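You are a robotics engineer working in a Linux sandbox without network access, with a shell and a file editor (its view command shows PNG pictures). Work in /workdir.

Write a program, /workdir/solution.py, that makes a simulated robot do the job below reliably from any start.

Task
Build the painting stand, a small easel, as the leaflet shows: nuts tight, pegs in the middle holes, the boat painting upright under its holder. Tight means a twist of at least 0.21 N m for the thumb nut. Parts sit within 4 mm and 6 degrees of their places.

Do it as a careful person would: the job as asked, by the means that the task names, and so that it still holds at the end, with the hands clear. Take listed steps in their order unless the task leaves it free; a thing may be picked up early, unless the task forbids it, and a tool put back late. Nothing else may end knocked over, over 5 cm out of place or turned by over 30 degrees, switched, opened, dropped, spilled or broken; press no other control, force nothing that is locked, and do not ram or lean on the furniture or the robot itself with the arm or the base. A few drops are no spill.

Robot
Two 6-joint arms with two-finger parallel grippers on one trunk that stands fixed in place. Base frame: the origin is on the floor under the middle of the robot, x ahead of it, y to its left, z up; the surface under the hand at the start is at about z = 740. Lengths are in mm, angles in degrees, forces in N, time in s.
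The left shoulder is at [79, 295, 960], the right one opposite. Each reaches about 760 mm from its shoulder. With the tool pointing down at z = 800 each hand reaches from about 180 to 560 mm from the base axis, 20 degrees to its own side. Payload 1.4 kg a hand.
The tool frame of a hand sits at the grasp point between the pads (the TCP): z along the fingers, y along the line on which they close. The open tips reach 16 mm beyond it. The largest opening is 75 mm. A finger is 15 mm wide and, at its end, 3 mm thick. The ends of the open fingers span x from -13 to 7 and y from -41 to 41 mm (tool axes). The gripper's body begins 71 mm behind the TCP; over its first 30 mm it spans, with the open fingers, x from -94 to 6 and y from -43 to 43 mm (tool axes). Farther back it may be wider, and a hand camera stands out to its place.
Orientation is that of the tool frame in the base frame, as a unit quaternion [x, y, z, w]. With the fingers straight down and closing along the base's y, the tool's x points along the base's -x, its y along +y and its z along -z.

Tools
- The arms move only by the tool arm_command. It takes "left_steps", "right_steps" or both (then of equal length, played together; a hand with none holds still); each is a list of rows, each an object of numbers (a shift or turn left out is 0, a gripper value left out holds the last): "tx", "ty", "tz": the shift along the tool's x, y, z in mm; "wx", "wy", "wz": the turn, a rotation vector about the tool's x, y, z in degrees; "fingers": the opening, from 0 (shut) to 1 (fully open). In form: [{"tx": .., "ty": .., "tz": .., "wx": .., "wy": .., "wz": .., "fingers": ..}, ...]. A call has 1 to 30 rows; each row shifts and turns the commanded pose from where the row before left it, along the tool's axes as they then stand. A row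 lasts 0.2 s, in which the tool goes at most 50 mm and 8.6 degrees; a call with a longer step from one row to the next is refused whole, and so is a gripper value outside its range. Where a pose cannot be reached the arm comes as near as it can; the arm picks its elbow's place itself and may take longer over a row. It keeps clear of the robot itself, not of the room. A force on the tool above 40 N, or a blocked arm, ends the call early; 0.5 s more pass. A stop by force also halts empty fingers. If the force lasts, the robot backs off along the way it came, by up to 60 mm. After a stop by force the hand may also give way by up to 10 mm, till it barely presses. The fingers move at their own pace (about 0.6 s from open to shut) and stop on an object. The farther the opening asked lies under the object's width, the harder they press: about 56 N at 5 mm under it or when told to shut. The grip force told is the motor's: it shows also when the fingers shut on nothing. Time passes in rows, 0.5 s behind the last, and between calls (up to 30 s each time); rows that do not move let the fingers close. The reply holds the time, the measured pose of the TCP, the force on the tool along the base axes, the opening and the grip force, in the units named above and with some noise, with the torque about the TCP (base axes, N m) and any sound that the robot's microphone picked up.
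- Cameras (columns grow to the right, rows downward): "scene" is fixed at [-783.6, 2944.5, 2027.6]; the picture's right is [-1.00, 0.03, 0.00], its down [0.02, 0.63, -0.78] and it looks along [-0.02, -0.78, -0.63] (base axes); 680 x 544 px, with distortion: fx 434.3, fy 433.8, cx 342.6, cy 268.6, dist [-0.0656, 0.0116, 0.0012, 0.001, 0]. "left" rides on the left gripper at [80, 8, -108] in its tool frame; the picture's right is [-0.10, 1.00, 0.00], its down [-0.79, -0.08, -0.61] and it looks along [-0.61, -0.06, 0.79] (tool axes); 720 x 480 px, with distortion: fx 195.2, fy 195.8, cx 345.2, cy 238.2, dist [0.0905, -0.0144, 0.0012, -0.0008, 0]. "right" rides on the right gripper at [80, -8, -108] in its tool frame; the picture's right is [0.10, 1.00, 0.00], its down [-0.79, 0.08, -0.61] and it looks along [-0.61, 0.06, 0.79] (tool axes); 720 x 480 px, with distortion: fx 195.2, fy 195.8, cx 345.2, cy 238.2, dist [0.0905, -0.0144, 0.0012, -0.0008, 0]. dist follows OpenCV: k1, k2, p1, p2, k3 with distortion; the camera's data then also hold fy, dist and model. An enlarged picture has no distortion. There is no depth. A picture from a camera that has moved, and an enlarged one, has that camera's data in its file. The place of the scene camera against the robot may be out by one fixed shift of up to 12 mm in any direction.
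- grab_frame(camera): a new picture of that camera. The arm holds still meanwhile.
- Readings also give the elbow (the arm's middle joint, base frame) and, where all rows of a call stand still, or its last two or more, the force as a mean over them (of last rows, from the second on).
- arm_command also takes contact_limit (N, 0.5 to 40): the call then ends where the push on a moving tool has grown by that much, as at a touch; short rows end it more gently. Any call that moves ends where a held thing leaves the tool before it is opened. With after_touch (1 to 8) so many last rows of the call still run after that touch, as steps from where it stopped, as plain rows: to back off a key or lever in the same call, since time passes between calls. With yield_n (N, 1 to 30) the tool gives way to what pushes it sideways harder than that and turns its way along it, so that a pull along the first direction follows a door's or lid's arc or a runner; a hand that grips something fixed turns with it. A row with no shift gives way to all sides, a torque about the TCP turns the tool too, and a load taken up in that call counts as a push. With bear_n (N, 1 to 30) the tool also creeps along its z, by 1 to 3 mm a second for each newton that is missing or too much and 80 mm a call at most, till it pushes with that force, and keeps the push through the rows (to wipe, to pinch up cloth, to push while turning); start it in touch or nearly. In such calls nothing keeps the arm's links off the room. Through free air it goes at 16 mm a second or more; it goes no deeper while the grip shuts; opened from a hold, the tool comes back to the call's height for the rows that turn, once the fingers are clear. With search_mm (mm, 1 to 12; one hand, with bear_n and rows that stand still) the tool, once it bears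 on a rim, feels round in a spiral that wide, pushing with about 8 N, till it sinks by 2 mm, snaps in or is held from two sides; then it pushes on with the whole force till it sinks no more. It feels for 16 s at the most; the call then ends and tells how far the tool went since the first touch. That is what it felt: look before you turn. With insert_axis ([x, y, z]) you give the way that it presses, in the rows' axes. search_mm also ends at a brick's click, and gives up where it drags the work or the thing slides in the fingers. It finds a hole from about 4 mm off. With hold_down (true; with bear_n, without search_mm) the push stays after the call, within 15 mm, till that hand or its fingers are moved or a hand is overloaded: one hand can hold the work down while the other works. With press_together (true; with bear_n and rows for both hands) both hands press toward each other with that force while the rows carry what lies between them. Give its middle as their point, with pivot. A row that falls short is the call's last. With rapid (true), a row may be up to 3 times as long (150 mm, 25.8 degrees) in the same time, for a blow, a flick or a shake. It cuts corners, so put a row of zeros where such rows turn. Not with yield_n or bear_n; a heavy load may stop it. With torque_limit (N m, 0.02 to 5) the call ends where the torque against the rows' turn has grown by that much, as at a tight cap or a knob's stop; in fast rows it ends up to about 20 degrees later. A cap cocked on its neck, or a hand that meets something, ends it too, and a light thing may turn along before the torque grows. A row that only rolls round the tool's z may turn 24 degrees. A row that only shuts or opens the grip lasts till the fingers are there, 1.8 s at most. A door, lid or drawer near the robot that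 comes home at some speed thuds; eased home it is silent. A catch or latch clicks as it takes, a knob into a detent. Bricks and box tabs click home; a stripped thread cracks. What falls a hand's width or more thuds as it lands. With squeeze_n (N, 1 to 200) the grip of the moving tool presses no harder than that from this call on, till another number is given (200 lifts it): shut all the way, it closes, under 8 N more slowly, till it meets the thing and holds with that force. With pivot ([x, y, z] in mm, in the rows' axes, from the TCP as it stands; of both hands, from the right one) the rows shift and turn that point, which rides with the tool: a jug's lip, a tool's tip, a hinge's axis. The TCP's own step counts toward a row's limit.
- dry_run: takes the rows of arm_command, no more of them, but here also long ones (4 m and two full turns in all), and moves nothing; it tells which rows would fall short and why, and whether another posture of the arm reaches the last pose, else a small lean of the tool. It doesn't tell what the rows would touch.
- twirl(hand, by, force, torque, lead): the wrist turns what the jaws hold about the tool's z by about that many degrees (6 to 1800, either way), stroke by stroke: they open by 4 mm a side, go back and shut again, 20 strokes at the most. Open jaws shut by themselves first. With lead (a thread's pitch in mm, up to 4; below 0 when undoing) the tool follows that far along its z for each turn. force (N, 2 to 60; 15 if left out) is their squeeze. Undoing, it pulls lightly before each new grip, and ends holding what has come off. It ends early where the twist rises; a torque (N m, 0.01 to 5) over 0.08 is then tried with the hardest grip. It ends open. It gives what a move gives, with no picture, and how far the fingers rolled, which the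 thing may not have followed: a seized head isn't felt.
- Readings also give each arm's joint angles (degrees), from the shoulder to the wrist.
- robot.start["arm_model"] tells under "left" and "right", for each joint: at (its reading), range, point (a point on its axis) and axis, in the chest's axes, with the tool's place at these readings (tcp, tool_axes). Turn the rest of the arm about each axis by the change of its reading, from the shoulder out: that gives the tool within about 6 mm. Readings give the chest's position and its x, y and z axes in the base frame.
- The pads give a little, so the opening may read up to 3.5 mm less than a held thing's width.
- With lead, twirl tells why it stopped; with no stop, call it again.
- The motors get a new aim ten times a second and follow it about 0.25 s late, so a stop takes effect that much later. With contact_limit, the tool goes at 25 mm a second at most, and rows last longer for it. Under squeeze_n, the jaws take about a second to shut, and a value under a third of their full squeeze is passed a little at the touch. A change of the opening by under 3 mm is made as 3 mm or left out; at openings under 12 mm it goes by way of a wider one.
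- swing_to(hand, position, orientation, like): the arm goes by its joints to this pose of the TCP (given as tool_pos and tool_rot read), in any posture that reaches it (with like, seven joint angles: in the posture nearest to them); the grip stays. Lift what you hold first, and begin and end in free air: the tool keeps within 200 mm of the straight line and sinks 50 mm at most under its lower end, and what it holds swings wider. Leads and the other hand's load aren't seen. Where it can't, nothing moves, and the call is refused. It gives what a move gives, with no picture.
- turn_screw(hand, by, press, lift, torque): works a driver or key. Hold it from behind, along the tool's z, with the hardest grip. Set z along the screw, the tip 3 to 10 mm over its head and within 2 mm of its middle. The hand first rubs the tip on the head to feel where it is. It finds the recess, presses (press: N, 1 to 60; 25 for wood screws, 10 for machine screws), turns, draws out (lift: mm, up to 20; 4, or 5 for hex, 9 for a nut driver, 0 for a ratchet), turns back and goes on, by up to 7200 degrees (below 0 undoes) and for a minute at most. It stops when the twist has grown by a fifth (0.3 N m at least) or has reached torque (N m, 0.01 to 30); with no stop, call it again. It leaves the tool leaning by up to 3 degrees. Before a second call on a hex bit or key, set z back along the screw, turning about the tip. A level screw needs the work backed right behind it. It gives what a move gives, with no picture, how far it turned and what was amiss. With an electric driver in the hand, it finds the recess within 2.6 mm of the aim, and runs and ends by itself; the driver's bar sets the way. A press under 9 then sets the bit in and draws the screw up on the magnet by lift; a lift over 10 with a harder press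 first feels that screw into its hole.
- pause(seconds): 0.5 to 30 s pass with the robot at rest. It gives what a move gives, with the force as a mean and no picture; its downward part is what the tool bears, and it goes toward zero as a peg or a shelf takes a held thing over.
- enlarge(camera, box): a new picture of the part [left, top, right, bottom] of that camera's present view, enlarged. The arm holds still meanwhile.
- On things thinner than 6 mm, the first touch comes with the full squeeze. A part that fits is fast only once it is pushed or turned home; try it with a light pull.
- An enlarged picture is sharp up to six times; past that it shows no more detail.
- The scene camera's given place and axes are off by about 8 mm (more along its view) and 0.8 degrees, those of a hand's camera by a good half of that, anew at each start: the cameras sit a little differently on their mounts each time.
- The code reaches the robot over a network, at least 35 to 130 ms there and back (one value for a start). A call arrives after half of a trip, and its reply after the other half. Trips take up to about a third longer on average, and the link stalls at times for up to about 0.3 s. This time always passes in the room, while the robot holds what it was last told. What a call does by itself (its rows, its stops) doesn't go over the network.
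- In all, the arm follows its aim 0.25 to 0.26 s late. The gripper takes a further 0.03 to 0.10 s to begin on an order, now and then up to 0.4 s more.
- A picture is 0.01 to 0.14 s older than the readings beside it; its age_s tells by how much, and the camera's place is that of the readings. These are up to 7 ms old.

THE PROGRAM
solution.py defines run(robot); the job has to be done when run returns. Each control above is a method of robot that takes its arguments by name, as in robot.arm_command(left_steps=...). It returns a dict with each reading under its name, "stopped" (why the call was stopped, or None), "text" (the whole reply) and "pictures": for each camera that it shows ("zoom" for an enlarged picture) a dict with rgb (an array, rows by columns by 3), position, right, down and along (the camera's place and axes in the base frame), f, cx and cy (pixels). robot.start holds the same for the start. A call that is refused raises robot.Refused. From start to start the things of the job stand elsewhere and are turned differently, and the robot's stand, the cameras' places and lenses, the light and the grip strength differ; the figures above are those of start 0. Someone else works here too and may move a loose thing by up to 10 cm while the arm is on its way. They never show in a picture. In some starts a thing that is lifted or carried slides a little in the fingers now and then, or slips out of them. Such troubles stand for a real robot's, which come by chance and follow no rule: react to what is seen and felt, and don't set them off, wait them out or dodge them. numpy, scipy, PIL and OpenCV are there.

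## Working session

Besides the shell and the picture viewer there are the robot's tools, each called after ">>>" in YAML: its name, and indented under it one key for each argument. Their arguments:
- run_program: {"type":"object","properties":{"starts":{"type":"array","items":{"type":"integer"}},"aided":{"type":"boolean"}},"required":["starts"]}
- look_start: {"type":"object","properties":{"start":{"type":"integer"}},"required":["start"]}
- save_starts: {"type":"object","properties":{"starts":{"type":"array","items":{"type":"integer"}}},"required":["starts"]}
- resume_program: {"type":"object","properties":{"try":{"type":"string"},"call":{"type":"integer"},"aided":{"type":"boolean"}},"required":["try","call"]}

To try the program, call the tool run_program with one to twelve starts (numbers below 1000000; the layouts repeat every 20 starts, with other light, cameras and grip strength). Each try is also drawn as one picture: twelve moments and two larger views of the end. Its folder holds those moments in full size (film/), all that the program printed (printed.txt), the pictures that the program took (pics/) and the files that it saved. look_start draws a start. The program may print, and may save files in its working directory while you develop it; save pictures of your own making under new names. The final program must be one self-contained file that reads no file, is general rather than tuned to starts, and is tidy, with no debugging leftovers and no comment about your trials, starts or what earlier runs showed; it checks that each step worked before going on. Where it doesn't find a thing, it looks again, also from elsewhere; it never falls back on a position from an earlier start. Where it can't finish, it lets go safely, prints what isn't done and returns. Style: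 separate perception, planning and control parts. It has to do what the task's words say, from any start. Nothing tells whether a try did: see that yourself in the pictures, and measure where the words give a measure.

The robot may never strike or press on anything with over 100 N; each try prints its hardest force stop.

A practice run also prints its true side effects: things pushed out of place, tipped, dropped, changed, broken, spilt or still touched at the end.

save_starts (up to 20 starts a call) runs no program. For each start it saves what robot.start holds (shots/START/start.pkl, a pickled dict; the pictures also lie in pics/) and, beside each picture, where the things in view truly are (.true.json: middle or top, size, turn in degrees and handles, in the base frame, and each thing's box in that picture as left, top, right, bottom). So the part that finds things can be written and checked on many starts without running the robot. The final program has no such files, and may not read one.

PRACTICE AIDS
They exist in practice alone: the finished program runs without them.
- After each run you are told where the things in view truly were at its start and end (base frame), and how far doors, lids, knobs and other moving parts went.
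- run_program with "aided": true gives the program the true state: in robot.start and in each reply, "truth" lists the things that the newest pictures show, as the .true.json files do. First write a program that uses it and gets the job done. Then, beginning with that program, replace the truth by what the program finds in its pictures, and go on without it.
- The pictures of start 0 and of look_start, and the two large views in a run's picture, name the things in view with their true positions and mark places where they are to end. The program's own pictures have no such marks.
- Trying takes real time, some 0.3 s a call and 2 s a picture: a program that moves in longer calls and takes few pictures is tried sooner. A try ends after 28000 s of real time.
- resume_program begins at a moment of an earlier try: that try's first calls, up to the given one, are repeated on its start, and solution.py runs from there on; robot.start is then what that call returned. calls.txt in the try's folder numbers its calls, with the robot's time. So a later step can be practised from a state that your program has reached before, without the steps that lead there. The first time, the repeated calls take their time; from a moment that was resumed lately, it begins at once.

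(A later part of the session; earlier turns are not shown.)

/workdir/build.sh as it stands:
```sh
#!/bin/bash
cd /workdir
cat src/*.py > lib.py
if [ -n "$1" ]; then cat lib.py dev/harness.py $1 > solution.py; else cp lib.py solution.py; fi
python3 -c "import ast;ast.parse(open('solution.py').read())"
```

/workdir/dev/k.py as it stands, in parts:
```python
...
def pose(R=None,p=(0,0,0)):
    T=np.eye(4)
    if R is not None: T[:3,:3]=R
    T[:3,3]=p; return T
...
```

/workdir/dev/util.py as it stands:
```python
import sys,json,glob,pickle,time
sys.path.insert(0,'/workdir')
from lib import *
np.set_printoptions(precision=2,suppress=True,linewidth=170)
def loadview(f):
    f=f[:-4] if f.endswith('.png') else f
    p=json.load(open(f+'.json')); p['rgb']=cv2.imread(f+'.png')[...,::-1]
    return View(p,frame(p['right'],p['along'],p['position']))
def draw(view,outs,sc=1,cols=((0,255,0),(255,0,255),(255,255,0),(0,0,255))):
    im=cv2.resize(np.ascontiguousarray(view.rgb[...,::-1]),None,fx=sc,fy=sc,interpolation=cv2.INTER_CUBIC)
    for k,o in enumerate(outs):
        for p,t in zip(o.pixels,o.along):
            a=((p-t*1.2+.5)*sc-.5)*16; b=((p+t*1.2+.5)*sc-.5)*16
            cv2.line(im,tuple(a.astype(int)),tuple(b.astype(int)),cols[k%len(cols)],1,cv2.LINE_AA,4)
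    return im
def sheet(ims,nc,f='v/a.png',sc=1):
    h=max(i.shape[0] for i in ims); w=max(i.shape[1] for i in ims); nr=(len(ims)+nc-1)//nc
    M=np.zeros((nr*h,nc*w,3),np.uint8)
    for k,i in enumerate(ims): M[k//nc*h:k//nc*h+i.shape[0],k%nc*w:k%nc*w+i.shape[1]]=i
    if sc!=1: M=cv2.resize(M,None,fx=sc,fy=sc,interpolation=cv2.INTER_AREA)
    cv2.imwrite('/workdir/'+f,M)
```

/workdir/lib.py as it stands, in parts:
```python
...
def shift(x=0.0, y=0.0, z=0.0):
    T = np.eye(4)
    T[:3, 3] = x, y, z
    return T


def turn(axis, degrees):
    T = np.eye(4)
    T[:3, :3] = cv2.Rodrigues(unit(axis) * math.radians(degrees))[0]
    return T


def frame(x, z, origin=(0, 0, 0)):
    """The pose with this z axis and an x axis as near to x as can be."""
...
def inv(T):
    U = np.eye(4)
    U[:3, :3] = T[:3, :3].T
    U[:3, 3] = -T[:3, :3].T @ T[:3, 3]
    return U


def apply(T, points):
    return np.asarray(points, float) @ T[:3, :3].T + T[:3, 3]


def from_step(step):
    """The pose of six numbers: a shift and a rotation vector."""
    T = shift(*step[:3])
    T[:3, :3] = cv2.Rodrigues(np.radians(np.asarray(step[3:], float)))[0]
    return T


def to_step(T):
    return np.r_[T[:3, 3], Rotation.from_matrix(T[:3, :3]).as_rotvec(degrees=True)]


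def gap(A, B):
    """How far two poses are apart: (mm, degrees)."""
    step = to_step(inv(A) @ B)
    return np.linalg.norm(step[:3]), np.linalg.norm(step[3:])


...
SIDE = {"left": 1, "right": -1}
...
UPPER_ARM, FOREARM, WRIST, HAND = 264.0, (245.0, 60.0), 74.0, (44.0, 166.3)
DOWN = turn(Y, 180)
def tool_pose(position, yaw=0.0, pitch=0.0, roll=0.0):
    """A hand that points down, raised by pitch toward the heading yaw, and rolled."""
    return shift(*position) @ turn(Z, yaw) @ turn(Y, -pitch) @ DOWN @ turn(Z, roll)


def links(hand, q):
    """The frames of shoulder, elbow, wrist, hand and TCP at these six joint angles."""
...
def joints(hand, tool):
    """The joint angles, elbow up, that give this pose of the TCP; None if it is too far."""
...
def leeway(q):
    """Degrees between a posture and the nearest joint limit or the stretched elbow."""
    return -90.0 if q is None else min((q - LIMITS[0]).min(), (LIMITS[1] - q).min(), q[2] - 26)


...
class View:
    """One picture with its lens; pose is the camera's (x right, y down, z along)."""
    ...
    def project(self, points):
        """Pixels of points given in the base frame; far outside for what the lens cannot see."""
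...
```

View /workdir/v/a.png

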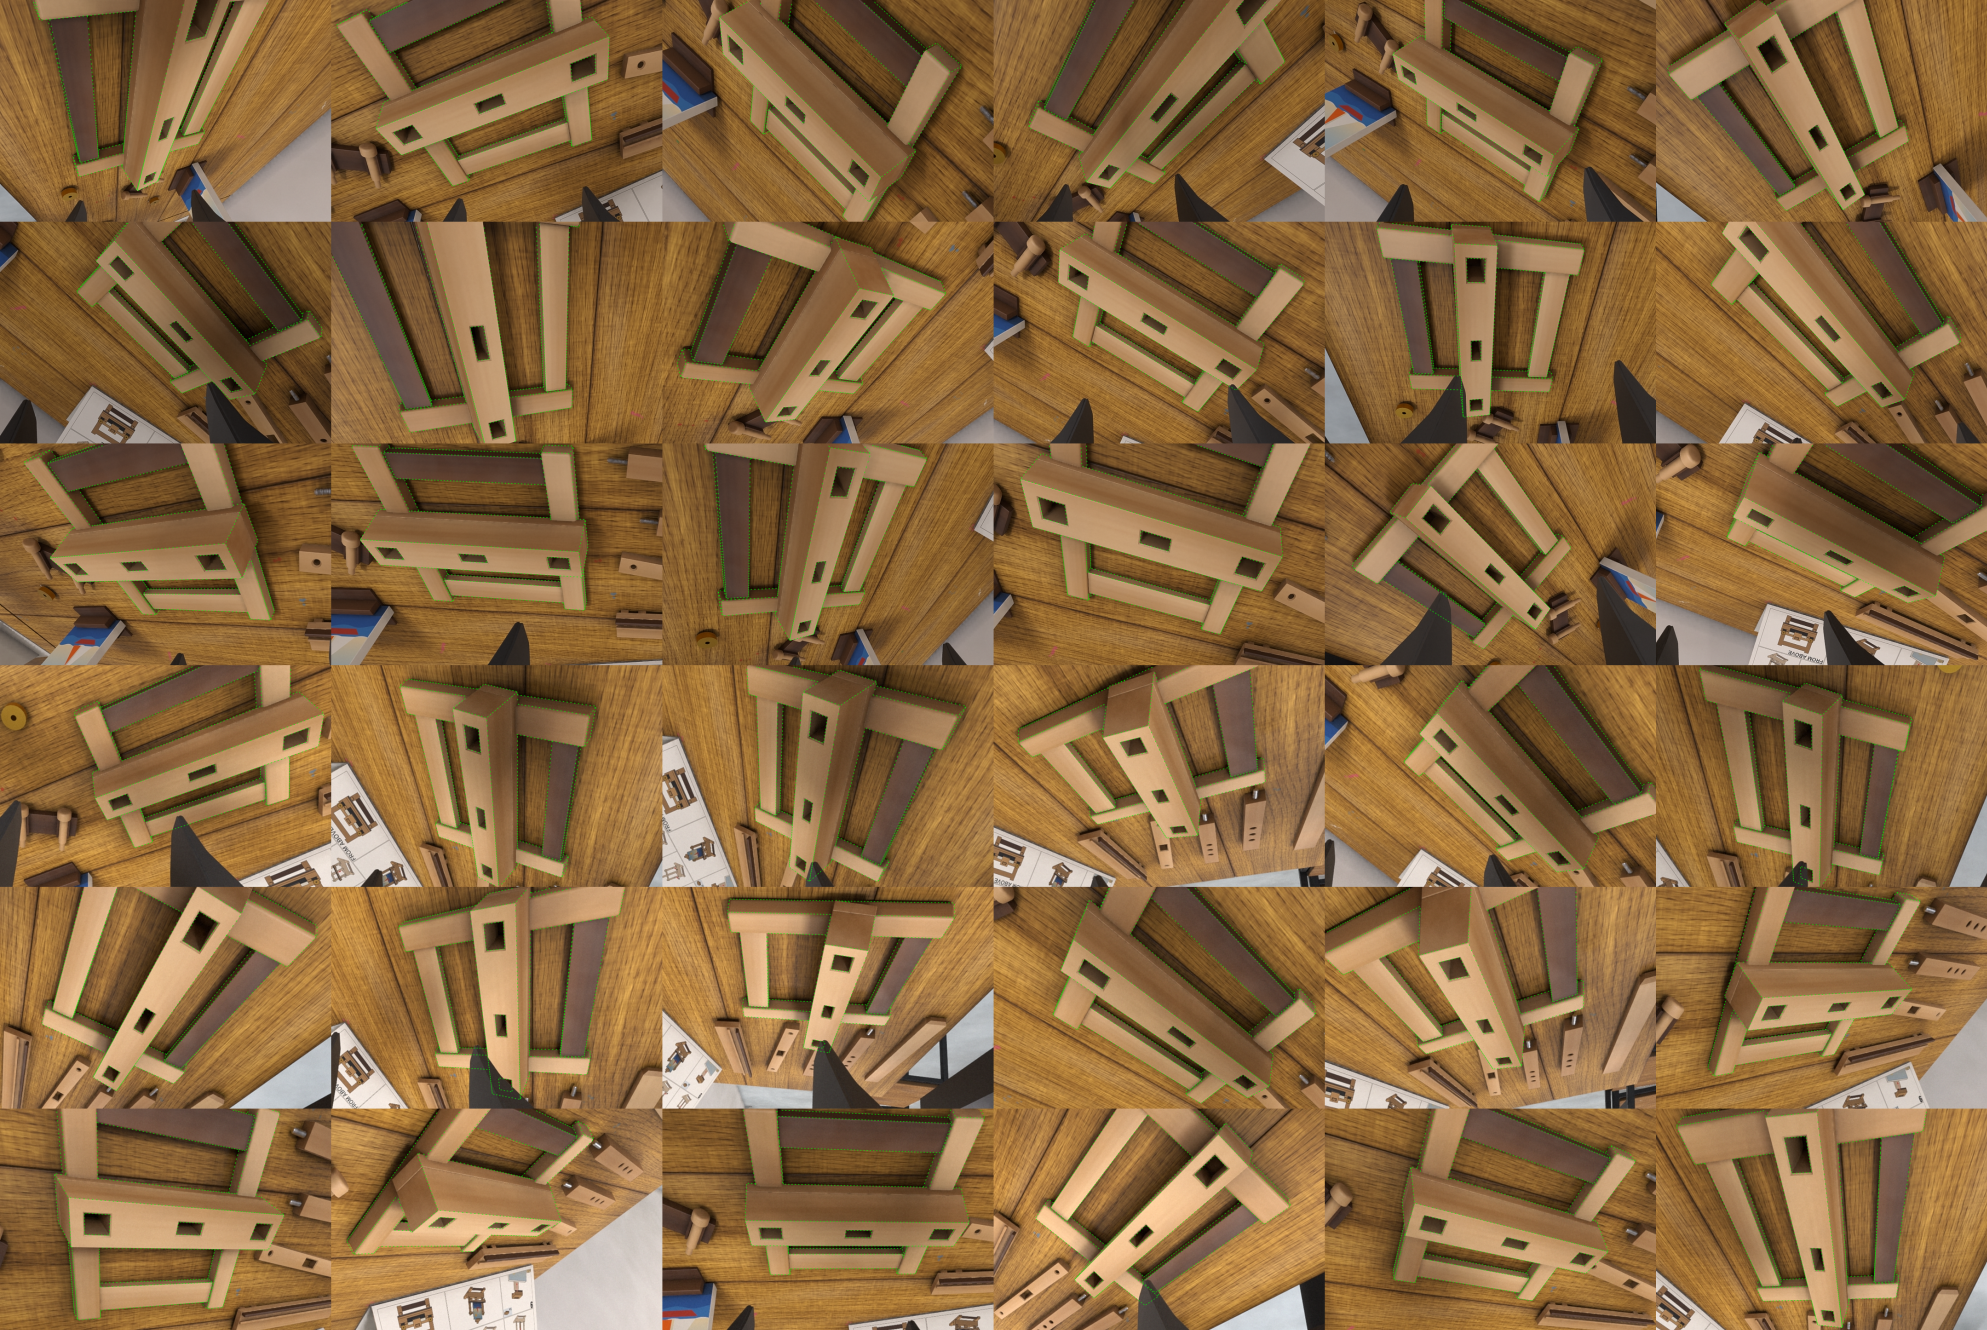

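```bash
cd /workdir; cat > dev/cal1.py <<'E'
from util import *
log=pickle.load(open('runs/006_start3/log.pkl','rb')); poses=pickle.load(open('v/poses.pkl','rb'))
B=shift(413,52,740)@turn(Z,-91)
def rd(r,h):
    T=shift(*r[h+'_tool_pos']); T[:3,:3]=Rotation.from_quat(r[h+'_tool_rot']).as_matrix(); return T
D=[]
for (h,r),P in zip(log,poses):
    p=r['pictures']['zoom']; C=frame(p['right'],p['along'],p['position']); T=rd(r,h)
    q=np.delete(r[h+'_joint angles'],2)
    D.append((h,q,T,inv(T)@C,inv(C)@P))
for h in SIDE:
    M=np.array([to_step(d[3]) for d in D if d[0]==h]); print(h,'mount',M.mean(0),M.std(0), 'fk', np.array([to_step(inv(links(h,d[1])[-1])@d[2]) for d in D if d[0]==h]).std(0))
for h,q,T,M,O in D[::3]:
    print(h,q,to_step(inv(T)@B@shift(z=3)@inv(O)@inv(M)))
def torques(h,q):
    L=links(h,q); s=SIDE[h]
    ms=[(1,1.4,apply(L[0],[0,0,130])),(2,1.0,apply(L[1],[120,0,55])),(3,.45,apply(L[2],[0,0,-50])),(4,.4,apply(L[3],[0,0,-10])),(5,.8,apply(L[4],[-25,0,-95]))]
    axes=[(L[0][:3,3],-s*Z),(L[0][:3,3],L[0][:3,1]),(L[1][:3,3],L[1][:3,1]),(L[2][:3,3],L[2][:3,1]),(L[3][:3,3],s*L[3][:3,0]),(L[3][:3,3],s*L[3][:3,2])]
    return np.array([sum(np.cross(c-o,-Z*m*9.81/1000)@a for k,m,c in ms if k>=j) for j,(o,a) in enumerate(axes)])
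def model(h,q,x,use):
    tq=torques(h,q)
    dq=x[:6]+use[0]*x[12:18]*tq+use[1]*x[18:24]*np.tanh(tq/0.03)
    return from_step(use[2]*x[24:30])@links(h,q+dq)[-1]
for use in [(0,0,0),(1,0,0),(1,1,0),(1,1,1)]:
    def res(x,pr=True):
        out=[]
        for h,q,T,M,O in D:
            y=x[6:36] if h=='left' else x[36:66]
            Tt=model(h,q,y,use)@inv(links(h,q)[-1])@T
            e=to_step(inv(Tt)@B@from_step(x[:6])@inv(O)@inv(M@from_step(y[6:12])))
            out.append(e*[1,1,1,4,4,4])
        if not pr: return np.array(out)/[1,1,1,4,4,4]
        return np.r_[np.ravel(out),x[6:]*0.05,x[:6]*[3,3,.1,10,10,3]]
    r=least_squares(res,np.zeros(66)); e=res(r.x,False)
    print(use,e[:18].std(0),e[18:].std(0)); print(r.x[:6]); print(r.x[6:].reshape(10,6))
E
python3 dev/cal1.py
```

```text
Traceback (most recent call last):
  File "/workdir/dev/cal1.py", line 8, in <module>
    p=r['pictures']['zoom']; C=frame(p['right'],p['along'],p['position']); T=rd(r,h)
                                                                             ~~^^^^^
  File "/workdir/dev/cal1.py", line 5, in rd
    T=shift(*r[h+'_tool_pos']); T[:3,:3]=Rotation.from_quat(r[h+'_tool_rot']).as_matrix(); return T
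             ~^^^^^^^^^^^^^^^
KeyError: 'left_tool_pos'
```

```bash
cd /workdir; python3 - <<'E'
import sys; sys.path.insert(0,'dev')
from util import *
np.set_printoptions(precision=3)
def rd(r,h):
    T=shift(*r[h+'_tool_pos']); T[:3,:3]=Rotation.from_quat(r[h+'_tool_rot']).as_matrix(); return T
for h in SIDE:
    M=[]
    for s in range(20):
        d=pickle.load(open(f'shots/{s}/start.pkl','rb')); p=d['pictures'][h]
        M.append(to_step(inv(rd(d,h))@frame(p['right'],p['along'],p['position'])))
    M=np.array(M); print(M.mean(0),M.std(0)); print(from_step(M.mean(0)), p['cx'],p['cy'],p['dist'])
log=pickle.load(open('runs/006_start3/log.pkl','rb')); print({k:v for k,v in log[0][1].items() if k!='pictures' and k!='truth'})
E
```

```text
[  79.718    7.889 -107.071  -28.459  -31.364   91.767] [0.877 0.647 0.589 0.079 0.074 0.06 ]
[[  -0.097   -0.787   -0.609   79.718]
 [   0.995   -0.077   -0.06     7.889]
 [  -0.      -0.612    0.791 -107.071]
 [   0.       0.       0.       1.   ]] 345.2 238.2 [ 0.09  -0.014  0.001 -0.001  0.   ]
[  79.779   -7.806 -107.201  -30.563  -27.726   81.096] [0.619 0.328 0.562 0.08  0.077 0.043]
[[   0.097   -0.787   -0.609   79.779]
 [   0.995    0.077    0.06    -7.806]
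 [   0.      -0.612    0.791 -107.201]
 [   0.       0.       0.       1.   ]] 345.2 238.2 [ 0.09  -0.014  0.001 -0.001  0.   ]
{'stopped': None, 'text': '2.35 times; it has an f, cx and cy of its own', '2.35 times; it has an f, cx and cy of its own': ''}
```

```bash
cd /workdir; python3 - <<'E'
s=open('dev/cal1.py').read()
s=s.replace("T=rd(r,h)\n    q=np.delete(r[h+'_joint angles'],2)","d0=pickle.load(open('shots/3/start.pkl','rb')); p0=d0['pictures'][h]; T=C@inv(frame(p0['right'],p0['along'],p0['position']))@rd(d0,h)\n    q=joints(h,T)")
open('dev/cal1.py','w').write(s)
E
python3 dev/cal1.py
```

```text
left mount [  80.18    8.47 -106.88  -28.42  -31.47   91.81] [0. 0. 0. 0. 0. 0.] fk [0. 0. 0. 0. 0. 0.]
right mount [  79.46   -8.   -107.58  -30.45  -27.68   81.15] [0. 0. 0. 0. 0. 0.] fk [0. 0. 0. 0. 0. 0.]
left [ 35.04 -10.2  137.58  16.35  75.83 -45.06] [ 0.98  0.96 -0.91 -2.16  0.93  1.39]
left [47.63 27.76 83.82 55.78 96.83 -1.56] [-0.94 -2.87 -1.51 -2.37 -1.23  1.26]
left [ 62.47   6.1   83.39  72.1  110.29 106.88] [ 4.25 -6.63 -1.76  1.76 -2.52  1.04]
left [ 23.13   2.86 101.3   58.4   77.05  55.08] [ 1.88 -3.15  1.44 -0.76 -3.02  1.43]
left [ -5.54   8.6  107.01  52.05  61.66 -10.16] [ 3.6  -1.96  0.81 -2.48 -0.47  1.84]
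left [28.86 17.78 76.42 68.95 93.37 46.82] [ 1.93 -5.1  -0.6  -0.93 -2.79  1.3 ]
right [47.57 14.48 78.43 79.62 92.79 73.57] [-8.97 -7.23 -0.99  4.19 -0.07  2.55]
right [ -1.3   -6.13 109.17  46.26  59.43 -45.25] [ 6.74  4.67 -1.24 -2.04  2.02  4.7 ]
right [ 27.19  20.23  65.49  66.18  66.43 -72.67] [10.8   8.   -3.8  -3.39  1.35  4.14]
right [ 61.9    6.34  81.1   62.94 101.91  21.14] [  9.43 -12.74   1.03   2.28   3.3    1.55]
right [21.58 20.96 72.01 63.73 67.46 22.11] [ 0.63 -5.99 -5.05  2.14  2.67  4.25]
right [ 35.31  30.5   49.45  74.67  82.04 -83.14] [ 9.83  9.72 -1.08 -4.08  0.75  3.02]
(0, 0, 0) [0.78 0.89 0.58 0.09 0.14 0.12] [1.22 1.67 1.6  0.2  0.19 0.16]
[ 0.98 -1.24 -0.78 -0.04  0.24 -1.14]
[[ 1.54  0.05  0.52 -1.28  2.69  0.73]
 [ 1.35 -2.39 -2.17 -0.42 -1.16  1.42]
 [-0.   -0.   -0.    0.    0.    0.  ]
 [ 0.   -0.    0.   -0.    0.    0.  ]
 [ 0.   -0.    0.    0.   -0.    0.  ]
 [-1.3   0.6   0.32  3.01  0.19  3.48]
 [-0.3  -0.   -0.13 -0.48  0.5  -0.82]
 [ 0.    0.    0.    0.    0.    0.  ]
 [ 0.    0.    0.    0.    0.    0.  ]
 [ 0.    0.    0.    0.    0.    0.  ]]
(1, 0, 0) [0.71 0.78 0.61 0.08 0.12 0.09] [1.08 1.37 1.34 0.21 0.25 0.11]
[ 0.71 -1.02 -0.89  0.01  0.24 -1.04]
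[[ 1.57 -0.35 -0.29 -1.31  2.76  0.52]
 [ 0.81 -2.97 -1.75 -0.4  -0.94  1.15]
 [-0.    0.04  0.14  0.23  0.12 -0.3 ]
 [-0.    0.    0.   -0.    0.    0.  ]
 [ 0.   -0.    0.    0.   -0.    0.  ]
 [-1.22  1.2   0.54  2.68  0.26  4.11]
 [-1.84 -0.43 -0.18 -0.55  0.86 -1.35]
 [ 0.   -0.07 -0.06  0.64 -0.64 -1.01]
 [ 0.    0.    0.    0.    0.    0.  ]
 [ 0.    0.    0.    0.    0.    0.  ]]
(1, 1, 0) [0.67 0.74 0.62 0.09 0.11 0.09] [1.07 1.38 1.33 0.21 0.25 0.11]
[ 0.7  -1.02 -0.8   0.02  0.24 -1.04]
[[ 1.58 -0.17 -0.13 -5.43  2.79  0.52]
 [ 0.8  -2.95 -1.77 -0.41 -0.93  1.15]
 [ 0.    0.04  0.14  0.2  -0.39  0.34]
 [ 0.   -0.17 -0.13  4.13  0.11 -0.04]
 [-0.   -0.   -0.    0.    0.    0.  ]
 [-1.21  0.59  0.31  2.68  0.27  3.75]
 [-1.05 -0.39 -0.21 -0.54  0.63 -1.06]
 [-0.   -0.07 -0.07  0.68 -1.04 -1.86]
 [ 0.    0.59  0.31 -0.04  0.09  0.06]
 [ 0.    0.    0.    0.    0.    0.  ]]
(1, 1, 1) [0.4  0.37 0.25 0.08 0.06 0.1 ] [0.48 0.46 0.43 0.06 0.08 0.1 ]
[-0.   -0.    1.73 -0.    0.   -0.03]
[[-0.94 -0.13  0.23 -2.73  2.52  0.51]
 [-0.45 -3.13 -1.66 -0.28 -0.73  0.84]
 [ 0.    0.05 -0.01  0.3   0.72  1.03]
 [ 0.   -0.13  0.23  1.74  0.09 -0.08]
 [-0.2  -3.07 -0.03 -0.13 -0.58 -1.74]
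 [-5.96 -0.04  0.56  3.44 -0.13  3.37]
 [ 0.62  3.45 -5.41 -0.34  0.21 -0.39]
 [ 0.    0.05 -0.04  0.29  1.01  0.7 ]
 [-0.   -0.04  0.56  0.12  0.03 -0.07]
 [ 5.59 -9.99 -6.89 -0.13 -1.16  5.98]]
```

```bash
cd /workdir; cat > dev/cal2.py <<'E'
exec(open('dev/cal1.py').read().split('for h in SIDE')[0]); exec('def torques'+open('dev/cal1.py').read().split('def torques')[1].split('def model')[0])
groups={'off':6,'mount':6,'flex':6,'lash':6,'scale':6,'bshift':3,'btilt':3,'len':6,'tilt':12,'sin':6,'cos':6}
def fk(h,q,g):
    tq=TQ[(h,tuple(q))]
    q=q+g['off']+g['flex']*tq+g['lash']*np.tanh(tq/.03)+g['scale']*(q-[30,10,90,60,90,0])/57+g['sin']*np.sin(np.radians(q))+g['cos']*np.cos(np.radians(q))
    s=SIDE[h]; L=g['len']; t=g['tilt']
    def w(a,b,c): return from_step([0,0,0,a,b,c])
    T=shift(60,300*s,960)@from_step(np.r_[g['bshift'],g['btilt']])@turn(Z,-s*q[0])@shift(20+L[0],L[1])@w(t[0],0,0)@turn(Y,q[1])
    T=T@shift(z=UPPER_ARM+L[2])@w(t[1],0,t[2])@turn(Y,q[2]-90)@shift(FOREARM[0]+L[3],0,FOREARM[1])@w(t[3],0,t[4])@turn(Y,q[3]-90)
    T=T@shift(L[5],z=-WRIST+L[4])@w(0,0,t[5])@turn(X,s*(q[4]-90))@w(0,t[6],0)
    return T@turn(Z,s*q[5])@shift(-HAND[0],0,-HAND[1])@DOWN
TQ={(d[0],tuple(d[1])):torques(d[0],d[1]) for d in D}
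def trial(use,show=False):
    out=[]
    for hh in SIDE:
        n=sum(groups[u] for u in use)
        def unpack(x):
            g={k:np.zeros(v) for k,v in groups.items()}; i=1
            for u in use: g[u]=x[i:i+groups[u]]; i+=groups[u]
            return g
        def res(x,pr=True):
            g=unpack(x)
            e=np.array([to_step(inv(fk(h,q,g))@B@shift(z=x[0])@inv(O)@inv(M@from_step(g['mount']))) for h,q,T,M,O in D if h==hh])
            return np.r_[(e*[1,1,1,4,4,4]).ravel(),x*.1] if pr else e
        r=least_squares(res,np.zeros(n+1)); e=res(r.x,False)
        out.append((np.sqrt((e[:,:3]**2).mean()),np.sqrt((e[:,3:]**2).mean())))
        if show: print(hh,r.x[0].round(1),{u:unpack(r.x)[u] for u in use})
    print(use,np.array(out).ravel())
trial(['off','mount'])
for g in list(groups)[2:]: trial(['off','mount',g],g in('bshift','len','scale'))
trial(['off','mount','flex','bshift'],True)
trial(['off','mount','flex','scale'],True)
trial(['off','mount','flex','bshift','btilt'],True)
E
python3 dev/cal2.py
```

```text
['off', 'mount'] [0.79 0.19 2.62 0.26]
['off', 'mount', 'flex'] [0.73 0.15 2.1  0.33]
['off', 'mount', 'lash'] [0.79 0.19 2.54 0.27]
left 3.6 {'off': array([ 1.27, -0.23, -0.22, -0.42,  2.76,  0.76]), 'mount': array([-1.2 , -3.28, -1.97, -0.43, -0.59,  0.78]), 'scale': array([-0.03,  0.54,  0.17, -0.09, -0.05,  0.01])}
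right 5.5 {'off': array([-1.12,  1.9 , -3.03,  5.36,  0.17,  0.06]), 'mount': array([ 3.12, -1.24,  0.51, -0.72, -0.92,  1.16]), 'scale': array([-0.6 , -0.46,  0.46, -0.68, -0.06, -0.04])}
['off', 'mount', 'scale'] [0.67 0.18 2.01 0.34]
left 1.3 {'off': array([ 0.65, -0.13,  0.13, -0.87,  2.62,  0.31]), 'mount': array([-0.42, -2.31, -2.5 , -0.42, -0.72,  0.84]), 'bshift': array([-2.44, -3.45, -1.3 ])}
right 4.0 {'off': array([-0.11,  0.  , -0.1 ,  4.27,  0.26,  2.94]), 'mount': array([ 1.17,  3.57, -5.23, -0.51,  0.1 , -0.55]), 'bshift': array([14.04, -0.23, -3.96])}
['off', 'mount', 'bshift'] [0.53 0.11 1.02 0.19]
['off', 'mount', 'btilt'] [0.68 0.13 2.61 0.25]
left 1.5 {'off': array([ 0.78, -0.  , -0.09, -0.8 ,  2.66,  0.55]), 'mount': array([-0.98, -1.74, -3.5 , -0.41, -0.79,  0.94]), 'len': array([-2.51, -2.79,  3.24,  0.66, -5.5 , -1.  ])}
right 13.6 {'off': array([-1.11, -0.31, -0.53,  5.13,  0.32,  1.98]), 'mount': array([-0.75, -4.47,  3.85, -0.67,  0.35, -0.21]), 'len': array([ 6.26, -0.48,  2.43,  3.38, 10.3 ,  2.59])}
['off', 'mount', 'len'] [0.71 0.12 1.79 0.22]
['off', 'mount', 'tilt'] [0.85 0.14 2.55 0.27]
['off', 'mount', 'sin'] [0.71 0.17 2.03 0.34]
['off', 'mount', 'cos'] [0.77 0.18 2.14 0.32]
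left 1.4 {'off': array([ 0.77, -0.49, -0.1 , -0.89,  2.67,  0.35]), 'mount': array([-0.47, -2.31, -2.68, -0.4 , -0.66,  0.77]), 'flex': array([-0.  ,  0.04,  0.05,  0.13, -0.03, -0.14]), 'bshift': array([-1.59, -3.28, -1.4 ])}
right 2.8 {'off': array([-0.06,  0.06,  0.76,  3.55,  0.29,  3.  ]), 'mount': array([ 1.06,  3.14, -4.7 , -0.51,  0.08, -0.56]), 'flex': array([-0.  , -0.  , -0.09,  0.55, -0.4 , -0.83]), 'bshift': array([13.45, -0.79, -2.8 ])}
['off', 'mount', 'flex', 'bshift'] [0.48 0.1  0.97 0.17]
left 2.5 {'off': array([ 1.29, -4.45,  2.83, -1.  ,  2.78,  0.85]), 'mount': array([-1.05, -2.77, -2.19, -0.44, -0.6 ,  0.85]), 'flex': array([-0.  ,  0.59, -0.47,  0.43, -0.77, -0.77]), 'scale': array([-0.06, -4.17,  0.23,  0.18, -0.35, -0.01])}
right 0.5 {'off': array([-1.06,  8.16, -7.81,  3.35,  0.14,  0.55]), 'mount': array([ 1.94, -1.93,  0.82, -0.76, -0.69,  0.8 ]), 'flex': array([-0.  , -0.88,  1.01,  1.75, -0.95, -4.72]), 'scale': array([-0.77,  7.2 ,  0.99,  2.2 , -0.66, -0.22])}
['off', 'mount', 'flex', 'scale'] [0.65 0.15 1.76 0.3 ]
left 0.9 {'off': array([ 0.38, -0.25,  0.42, -1.  ,  2.49,  0.42]), 'mount': array([-0.66, -3.14, -1.63, -0.27, -0.68,  0.77]), 'flex': array([ 0.  ,  0.05, -0.  ,  0.31,  1.14, -0.12]), 'bshift': array([-1.02, -2.88, -0.9 ]), 'btilt': array([-0.13, -0.59, -0.38])}
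right 3.2 {'off': array([ 0.02, -0.07,  1.1 ,  3.49, -0.15,  3.07]), 'mount': array([ 1.18,  3.35, -5.25, -0.35,  0.02, -0.16]), 'flex': array([ 0.  ,  0.05, -0.05,  0.41,  1.12, -0.33]), 'bshift': array([16.96, -1.26, -3.23]), 'btilt': array([-0.08, -1.14,  0.02])}
['off', 'mount', 'flex', 'bshift', 'btilt'] [0.37 0.08 0.47 0.08]
```

```bash
cd /workdir; cat > dev/t2.py <<'E'
import time,pickle
def rd(r,h):
    T=shift(*r[h+'_tool_pos']); T[:3,:3]=Rotation.from_quat(r[h+'_tool_rot']).as_matrix(); return T
def run(robot):
    np.set_printoptions(precision=2,suppress=True,linewidth=170)
    st={'r':robot.start}; cmd={h:rd(robot.start,h) for h in SIDE}; log=[]
    def go(h,T,pad=1,**kw):
        q0,q1=joints(h,cmd[h]),joints(h,T)
        if leeway(q1)<1: print('unreach',h,T[:3,3],q1); return False
        n=1
        while True:
            P=[links(h,q0+(q1-q0)*k/n)[-1] for k in range(n+1)]
            if all(gap(a,b)[0]<45 and gap(a,b)[1]<8 for a,b in zip(P,P[1:])): break
            n+=1
        rows=[dict(zip(['tx','ty','tz','wx','wy','wz'],map(float,to_step(inv(a)@b)))) for a,b in zip(P,P[1:])]+[{'tx':0,**kw}]*pad
        while rows:
            st['r']=robot.arm_command(**{h+'_steps':rows[:30]}); rows=rows[30:]
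            if st['r']['stopped']: print(st['r']['stopped'])
        cmd[h]=T
        if gap(T,rd(st['r'],h))[0]>6: print('short',h,T[:3,3],gap(T,rd(st['r'],h)),st['r']['text'][-300:])
        return True
    def snap(h,tag,P=None,size=100,bx=None):
        if bx is None:
            p=robot.start['pictures'][h]; M=inv(rd(robot.start,h))@frame(p['right'],p['along'],p['position'])
            v=View(p,rd(st['r'],h)@M); u,w=v.project(np.array(P,float)); s=min(330,195*size/2/np.linalg.norm(v.pose[:3,3]-P))
            bx=(max(0,u-s),max(0,w-s*2/3),min(720,u+s),min(480,w+s*2/3))
        r=robot.enlarge(camera=h,box=[float(x) for x in bx]); log.append((h,tag,dict(st['r']),r['pictures']['zoom']))
    def shoot(h,tag,P,yaw,pitch,dist,size,el=17):
        R=tool_pose((0,0,0),yaw,pitch)
        eye=np.array(P)-dist*apply(R,[-math.sin(math.radians(el)),0,math.cos(math.radians(el))])
        T=shift(*(eye-apply(R,[80,8*SIDE[h],-108])))@R
        if go(h,T): snap(h,tag,P,size)
    go('right',tool_pose((250,-450,1000),-20,10))
    for h in SIDE:
        for f in (1,.5,0):
            go(h,cmd[h],4,fingers=f); snap(h,'fingers',bx=(180,160,540,400))
        go(h,cmd[h],4,fingers=1)
    go('right',tool_pose((250,-450,1080),-20,40))
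    go('right',tool_pose((330,-170,1030),80,55))
    for yaw in (0,-90,45):
        go('left',tool_pose((350,90,930),yaw,0)); snap('right','grip',apply(cmd['left'],[0,0,-90]),460); snap('right','tip',apply(cmd['left'],[0,0,-10]),170)
    go('left',tool_pose((300,330,960),0,0))
    go('right',tool_pose((300,-300,1000),0,10))
    shoot('right','peg',(426,-176,758),-30,10,240,190)
    shoot('right','peg',(426,-176,758),55,45,230,190)
    shoot('right','peg',(426,-176,758),0,35,240,190)
    shoot('right','nut',(486,-305,747),0,45,200,110)
    shoot('right','paint',(564,-225,820),30,30,340,400)
    go('right',tool_pose((300,-300,950),0,10))
    shoot('right','holder',(328,-379,751),-60,35,190,150)
    shoot('right','holder',(328,-379,751),-20,40,190,150)
    go('right',tool_pose((300,-400,950),0,10))
    shoot('right','holder',(328,-379,751),50,40,190,150)
    shoot('left','ledge',(556,336,755),0,10,280,330)
    shoot('left','ledge',(556,260,755),50,45,230,160)
    shoot('left','ledge',(556,420,755),-30,45,230,160)
    shoot('left','rail',(464,332,750),0,10,260,320)
    shoot('left','rail',(464,332,750),40,30,260,320)
    shoot('left','up',(392,344,750),-40,25,260,300)
    shoot('left','up',(392,344,750),40,25,260,300)
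    shoot('left','up',(392,344,750),0,0,260,300)
    shoot('left','mast',(242,322,750),60,-5,300,420)
    shoot('left','mast',(242,322,750),0,-20,300,420)
    pickle.dump(log,open('log.pkl','wb'))
E
./build.sh dev/t2.py
```

```text
(no output)
```

>>> run_program:
  starts: [3]
  aided: true

```text
start 3: the program ran to its end; ended at 85 s after 66 calls; force stops 0; side effects: none; picture: runs/007_start3/film.png
truly, at the start (base frame, mm): easel base middle [413.0, 52.0, 775.0], turned -91.0 degrees; easel upright middle [325.0, 309.0, 749.0], turned -5.0 degrees; ledge peg middle [446.0, -153.0, 758.0], turned -121.0 degrees; easel upright middle [392.0, 344.0, 749.0], turned -5.0 degrees; ledge peg middle [414.0, -205.0, 758.0], turned -121.0 degrees; easel mast middle [242.0, 322.0, 746.0], turned -5.0 degrees; cross rail middle [464.0, 332.0, 747.0], turned -100.0 degrees; canvas ledge middle [556.0, 336.0, 755.0], turned -88.0 degrees; canvas holder middle [328.0, -379.0, 751.0], turned -25.0 degrees; boat painting middle [564.0, -225.0, 836.0], turned -88.0 degrees; thumb nut middle [277.0, -128.0, 747.0], turned 91.0 degrees; thumb nut middle [486.0, -305.0, 747.0], turned 173.0 degrees; peg rest middle [426.0, -176.0, 749.0], turned -121.0 degrees; slotted rest middle [564.0, -225.0, 755.0], turned -88.0 degrees
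truly, at the end (base frame, mm): easel base middle [413.0, 52.0, 775.0], turned -91.0 degrees; easel upright middle [325.0, 309.0, 749.0], turned -5.0 degrees; ledge peg middle [446.0, -153.0, 758.0], turned -121.0 degrees; easel upright middle [392.0, 344.0, 749.0], turned -5.0 degrees; ledge peg middle [414.0, -205.0, 758.0], turned -121.0 degrees; easel mast middle [242.0, 322.0, 746.0], turned -5.0 degrees; cross rail middle [464.0, 332.0, 747.0], turned -100.0 degrees; canvas ledge middle [556.0, 336.0, 755.0], turned -88.0 degrees; canvas holder middle [328.0, -379.0, 751.0], turned -25.0 degrees; boat painting middle [564.0, -225.0, 836.0], turned -88.0 degrees; thumb nut middle [277.0, -128.0, 747.0], turned 91.0 degrees; thumb nut middle [486.0, -305.0, 747.0], turned 173.0 degrees; peg rest middle [426.0, -176.0, 749.0], turned -121.0 degrees; slotted rest middle [564.0, -225.0, 755.0], turned -88.0 degrees
```

```bash
cd /workdir; cat runs/007_start3/printed.txt; python3 - <<'E'
import sys; sys.path.insert(0,'dev')
from util import *
log=pickle.load(open('runs/007_start3/log.pkl','rb'))
print([(i,l[1]) for i,l in enumerate(log)])
sheet([l[3]['rgb'][...,::-1] for l in log[:12]],3,sc=.9)
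E
```

```text
[(0, 'fingers'), (1, 'fingers'), (2, 'fingers'), (3, 'fingers'), (4, 'fingers'), (5, 'fingers'), (6, 'grip'), (7, 'tip'), (8, 'grip'), (9, 'tip'), (10, 'grip'), (11, 'tip'), (12, 'peg'), (13, 'peg'), (14, 'peg'), (15, 'nut'), (16, 'paint'), (17, 'holder'), (18, 'holder'), (19, 'holder'), (20, 'ledge'), (21, 'ledge'), (22, 'ledge'), (23, 'rail'), (24, 'rail'), (25, 'up'), (26, 'up'), (27, 'up'), (28, 'mast'), (29, 'mast')]
```

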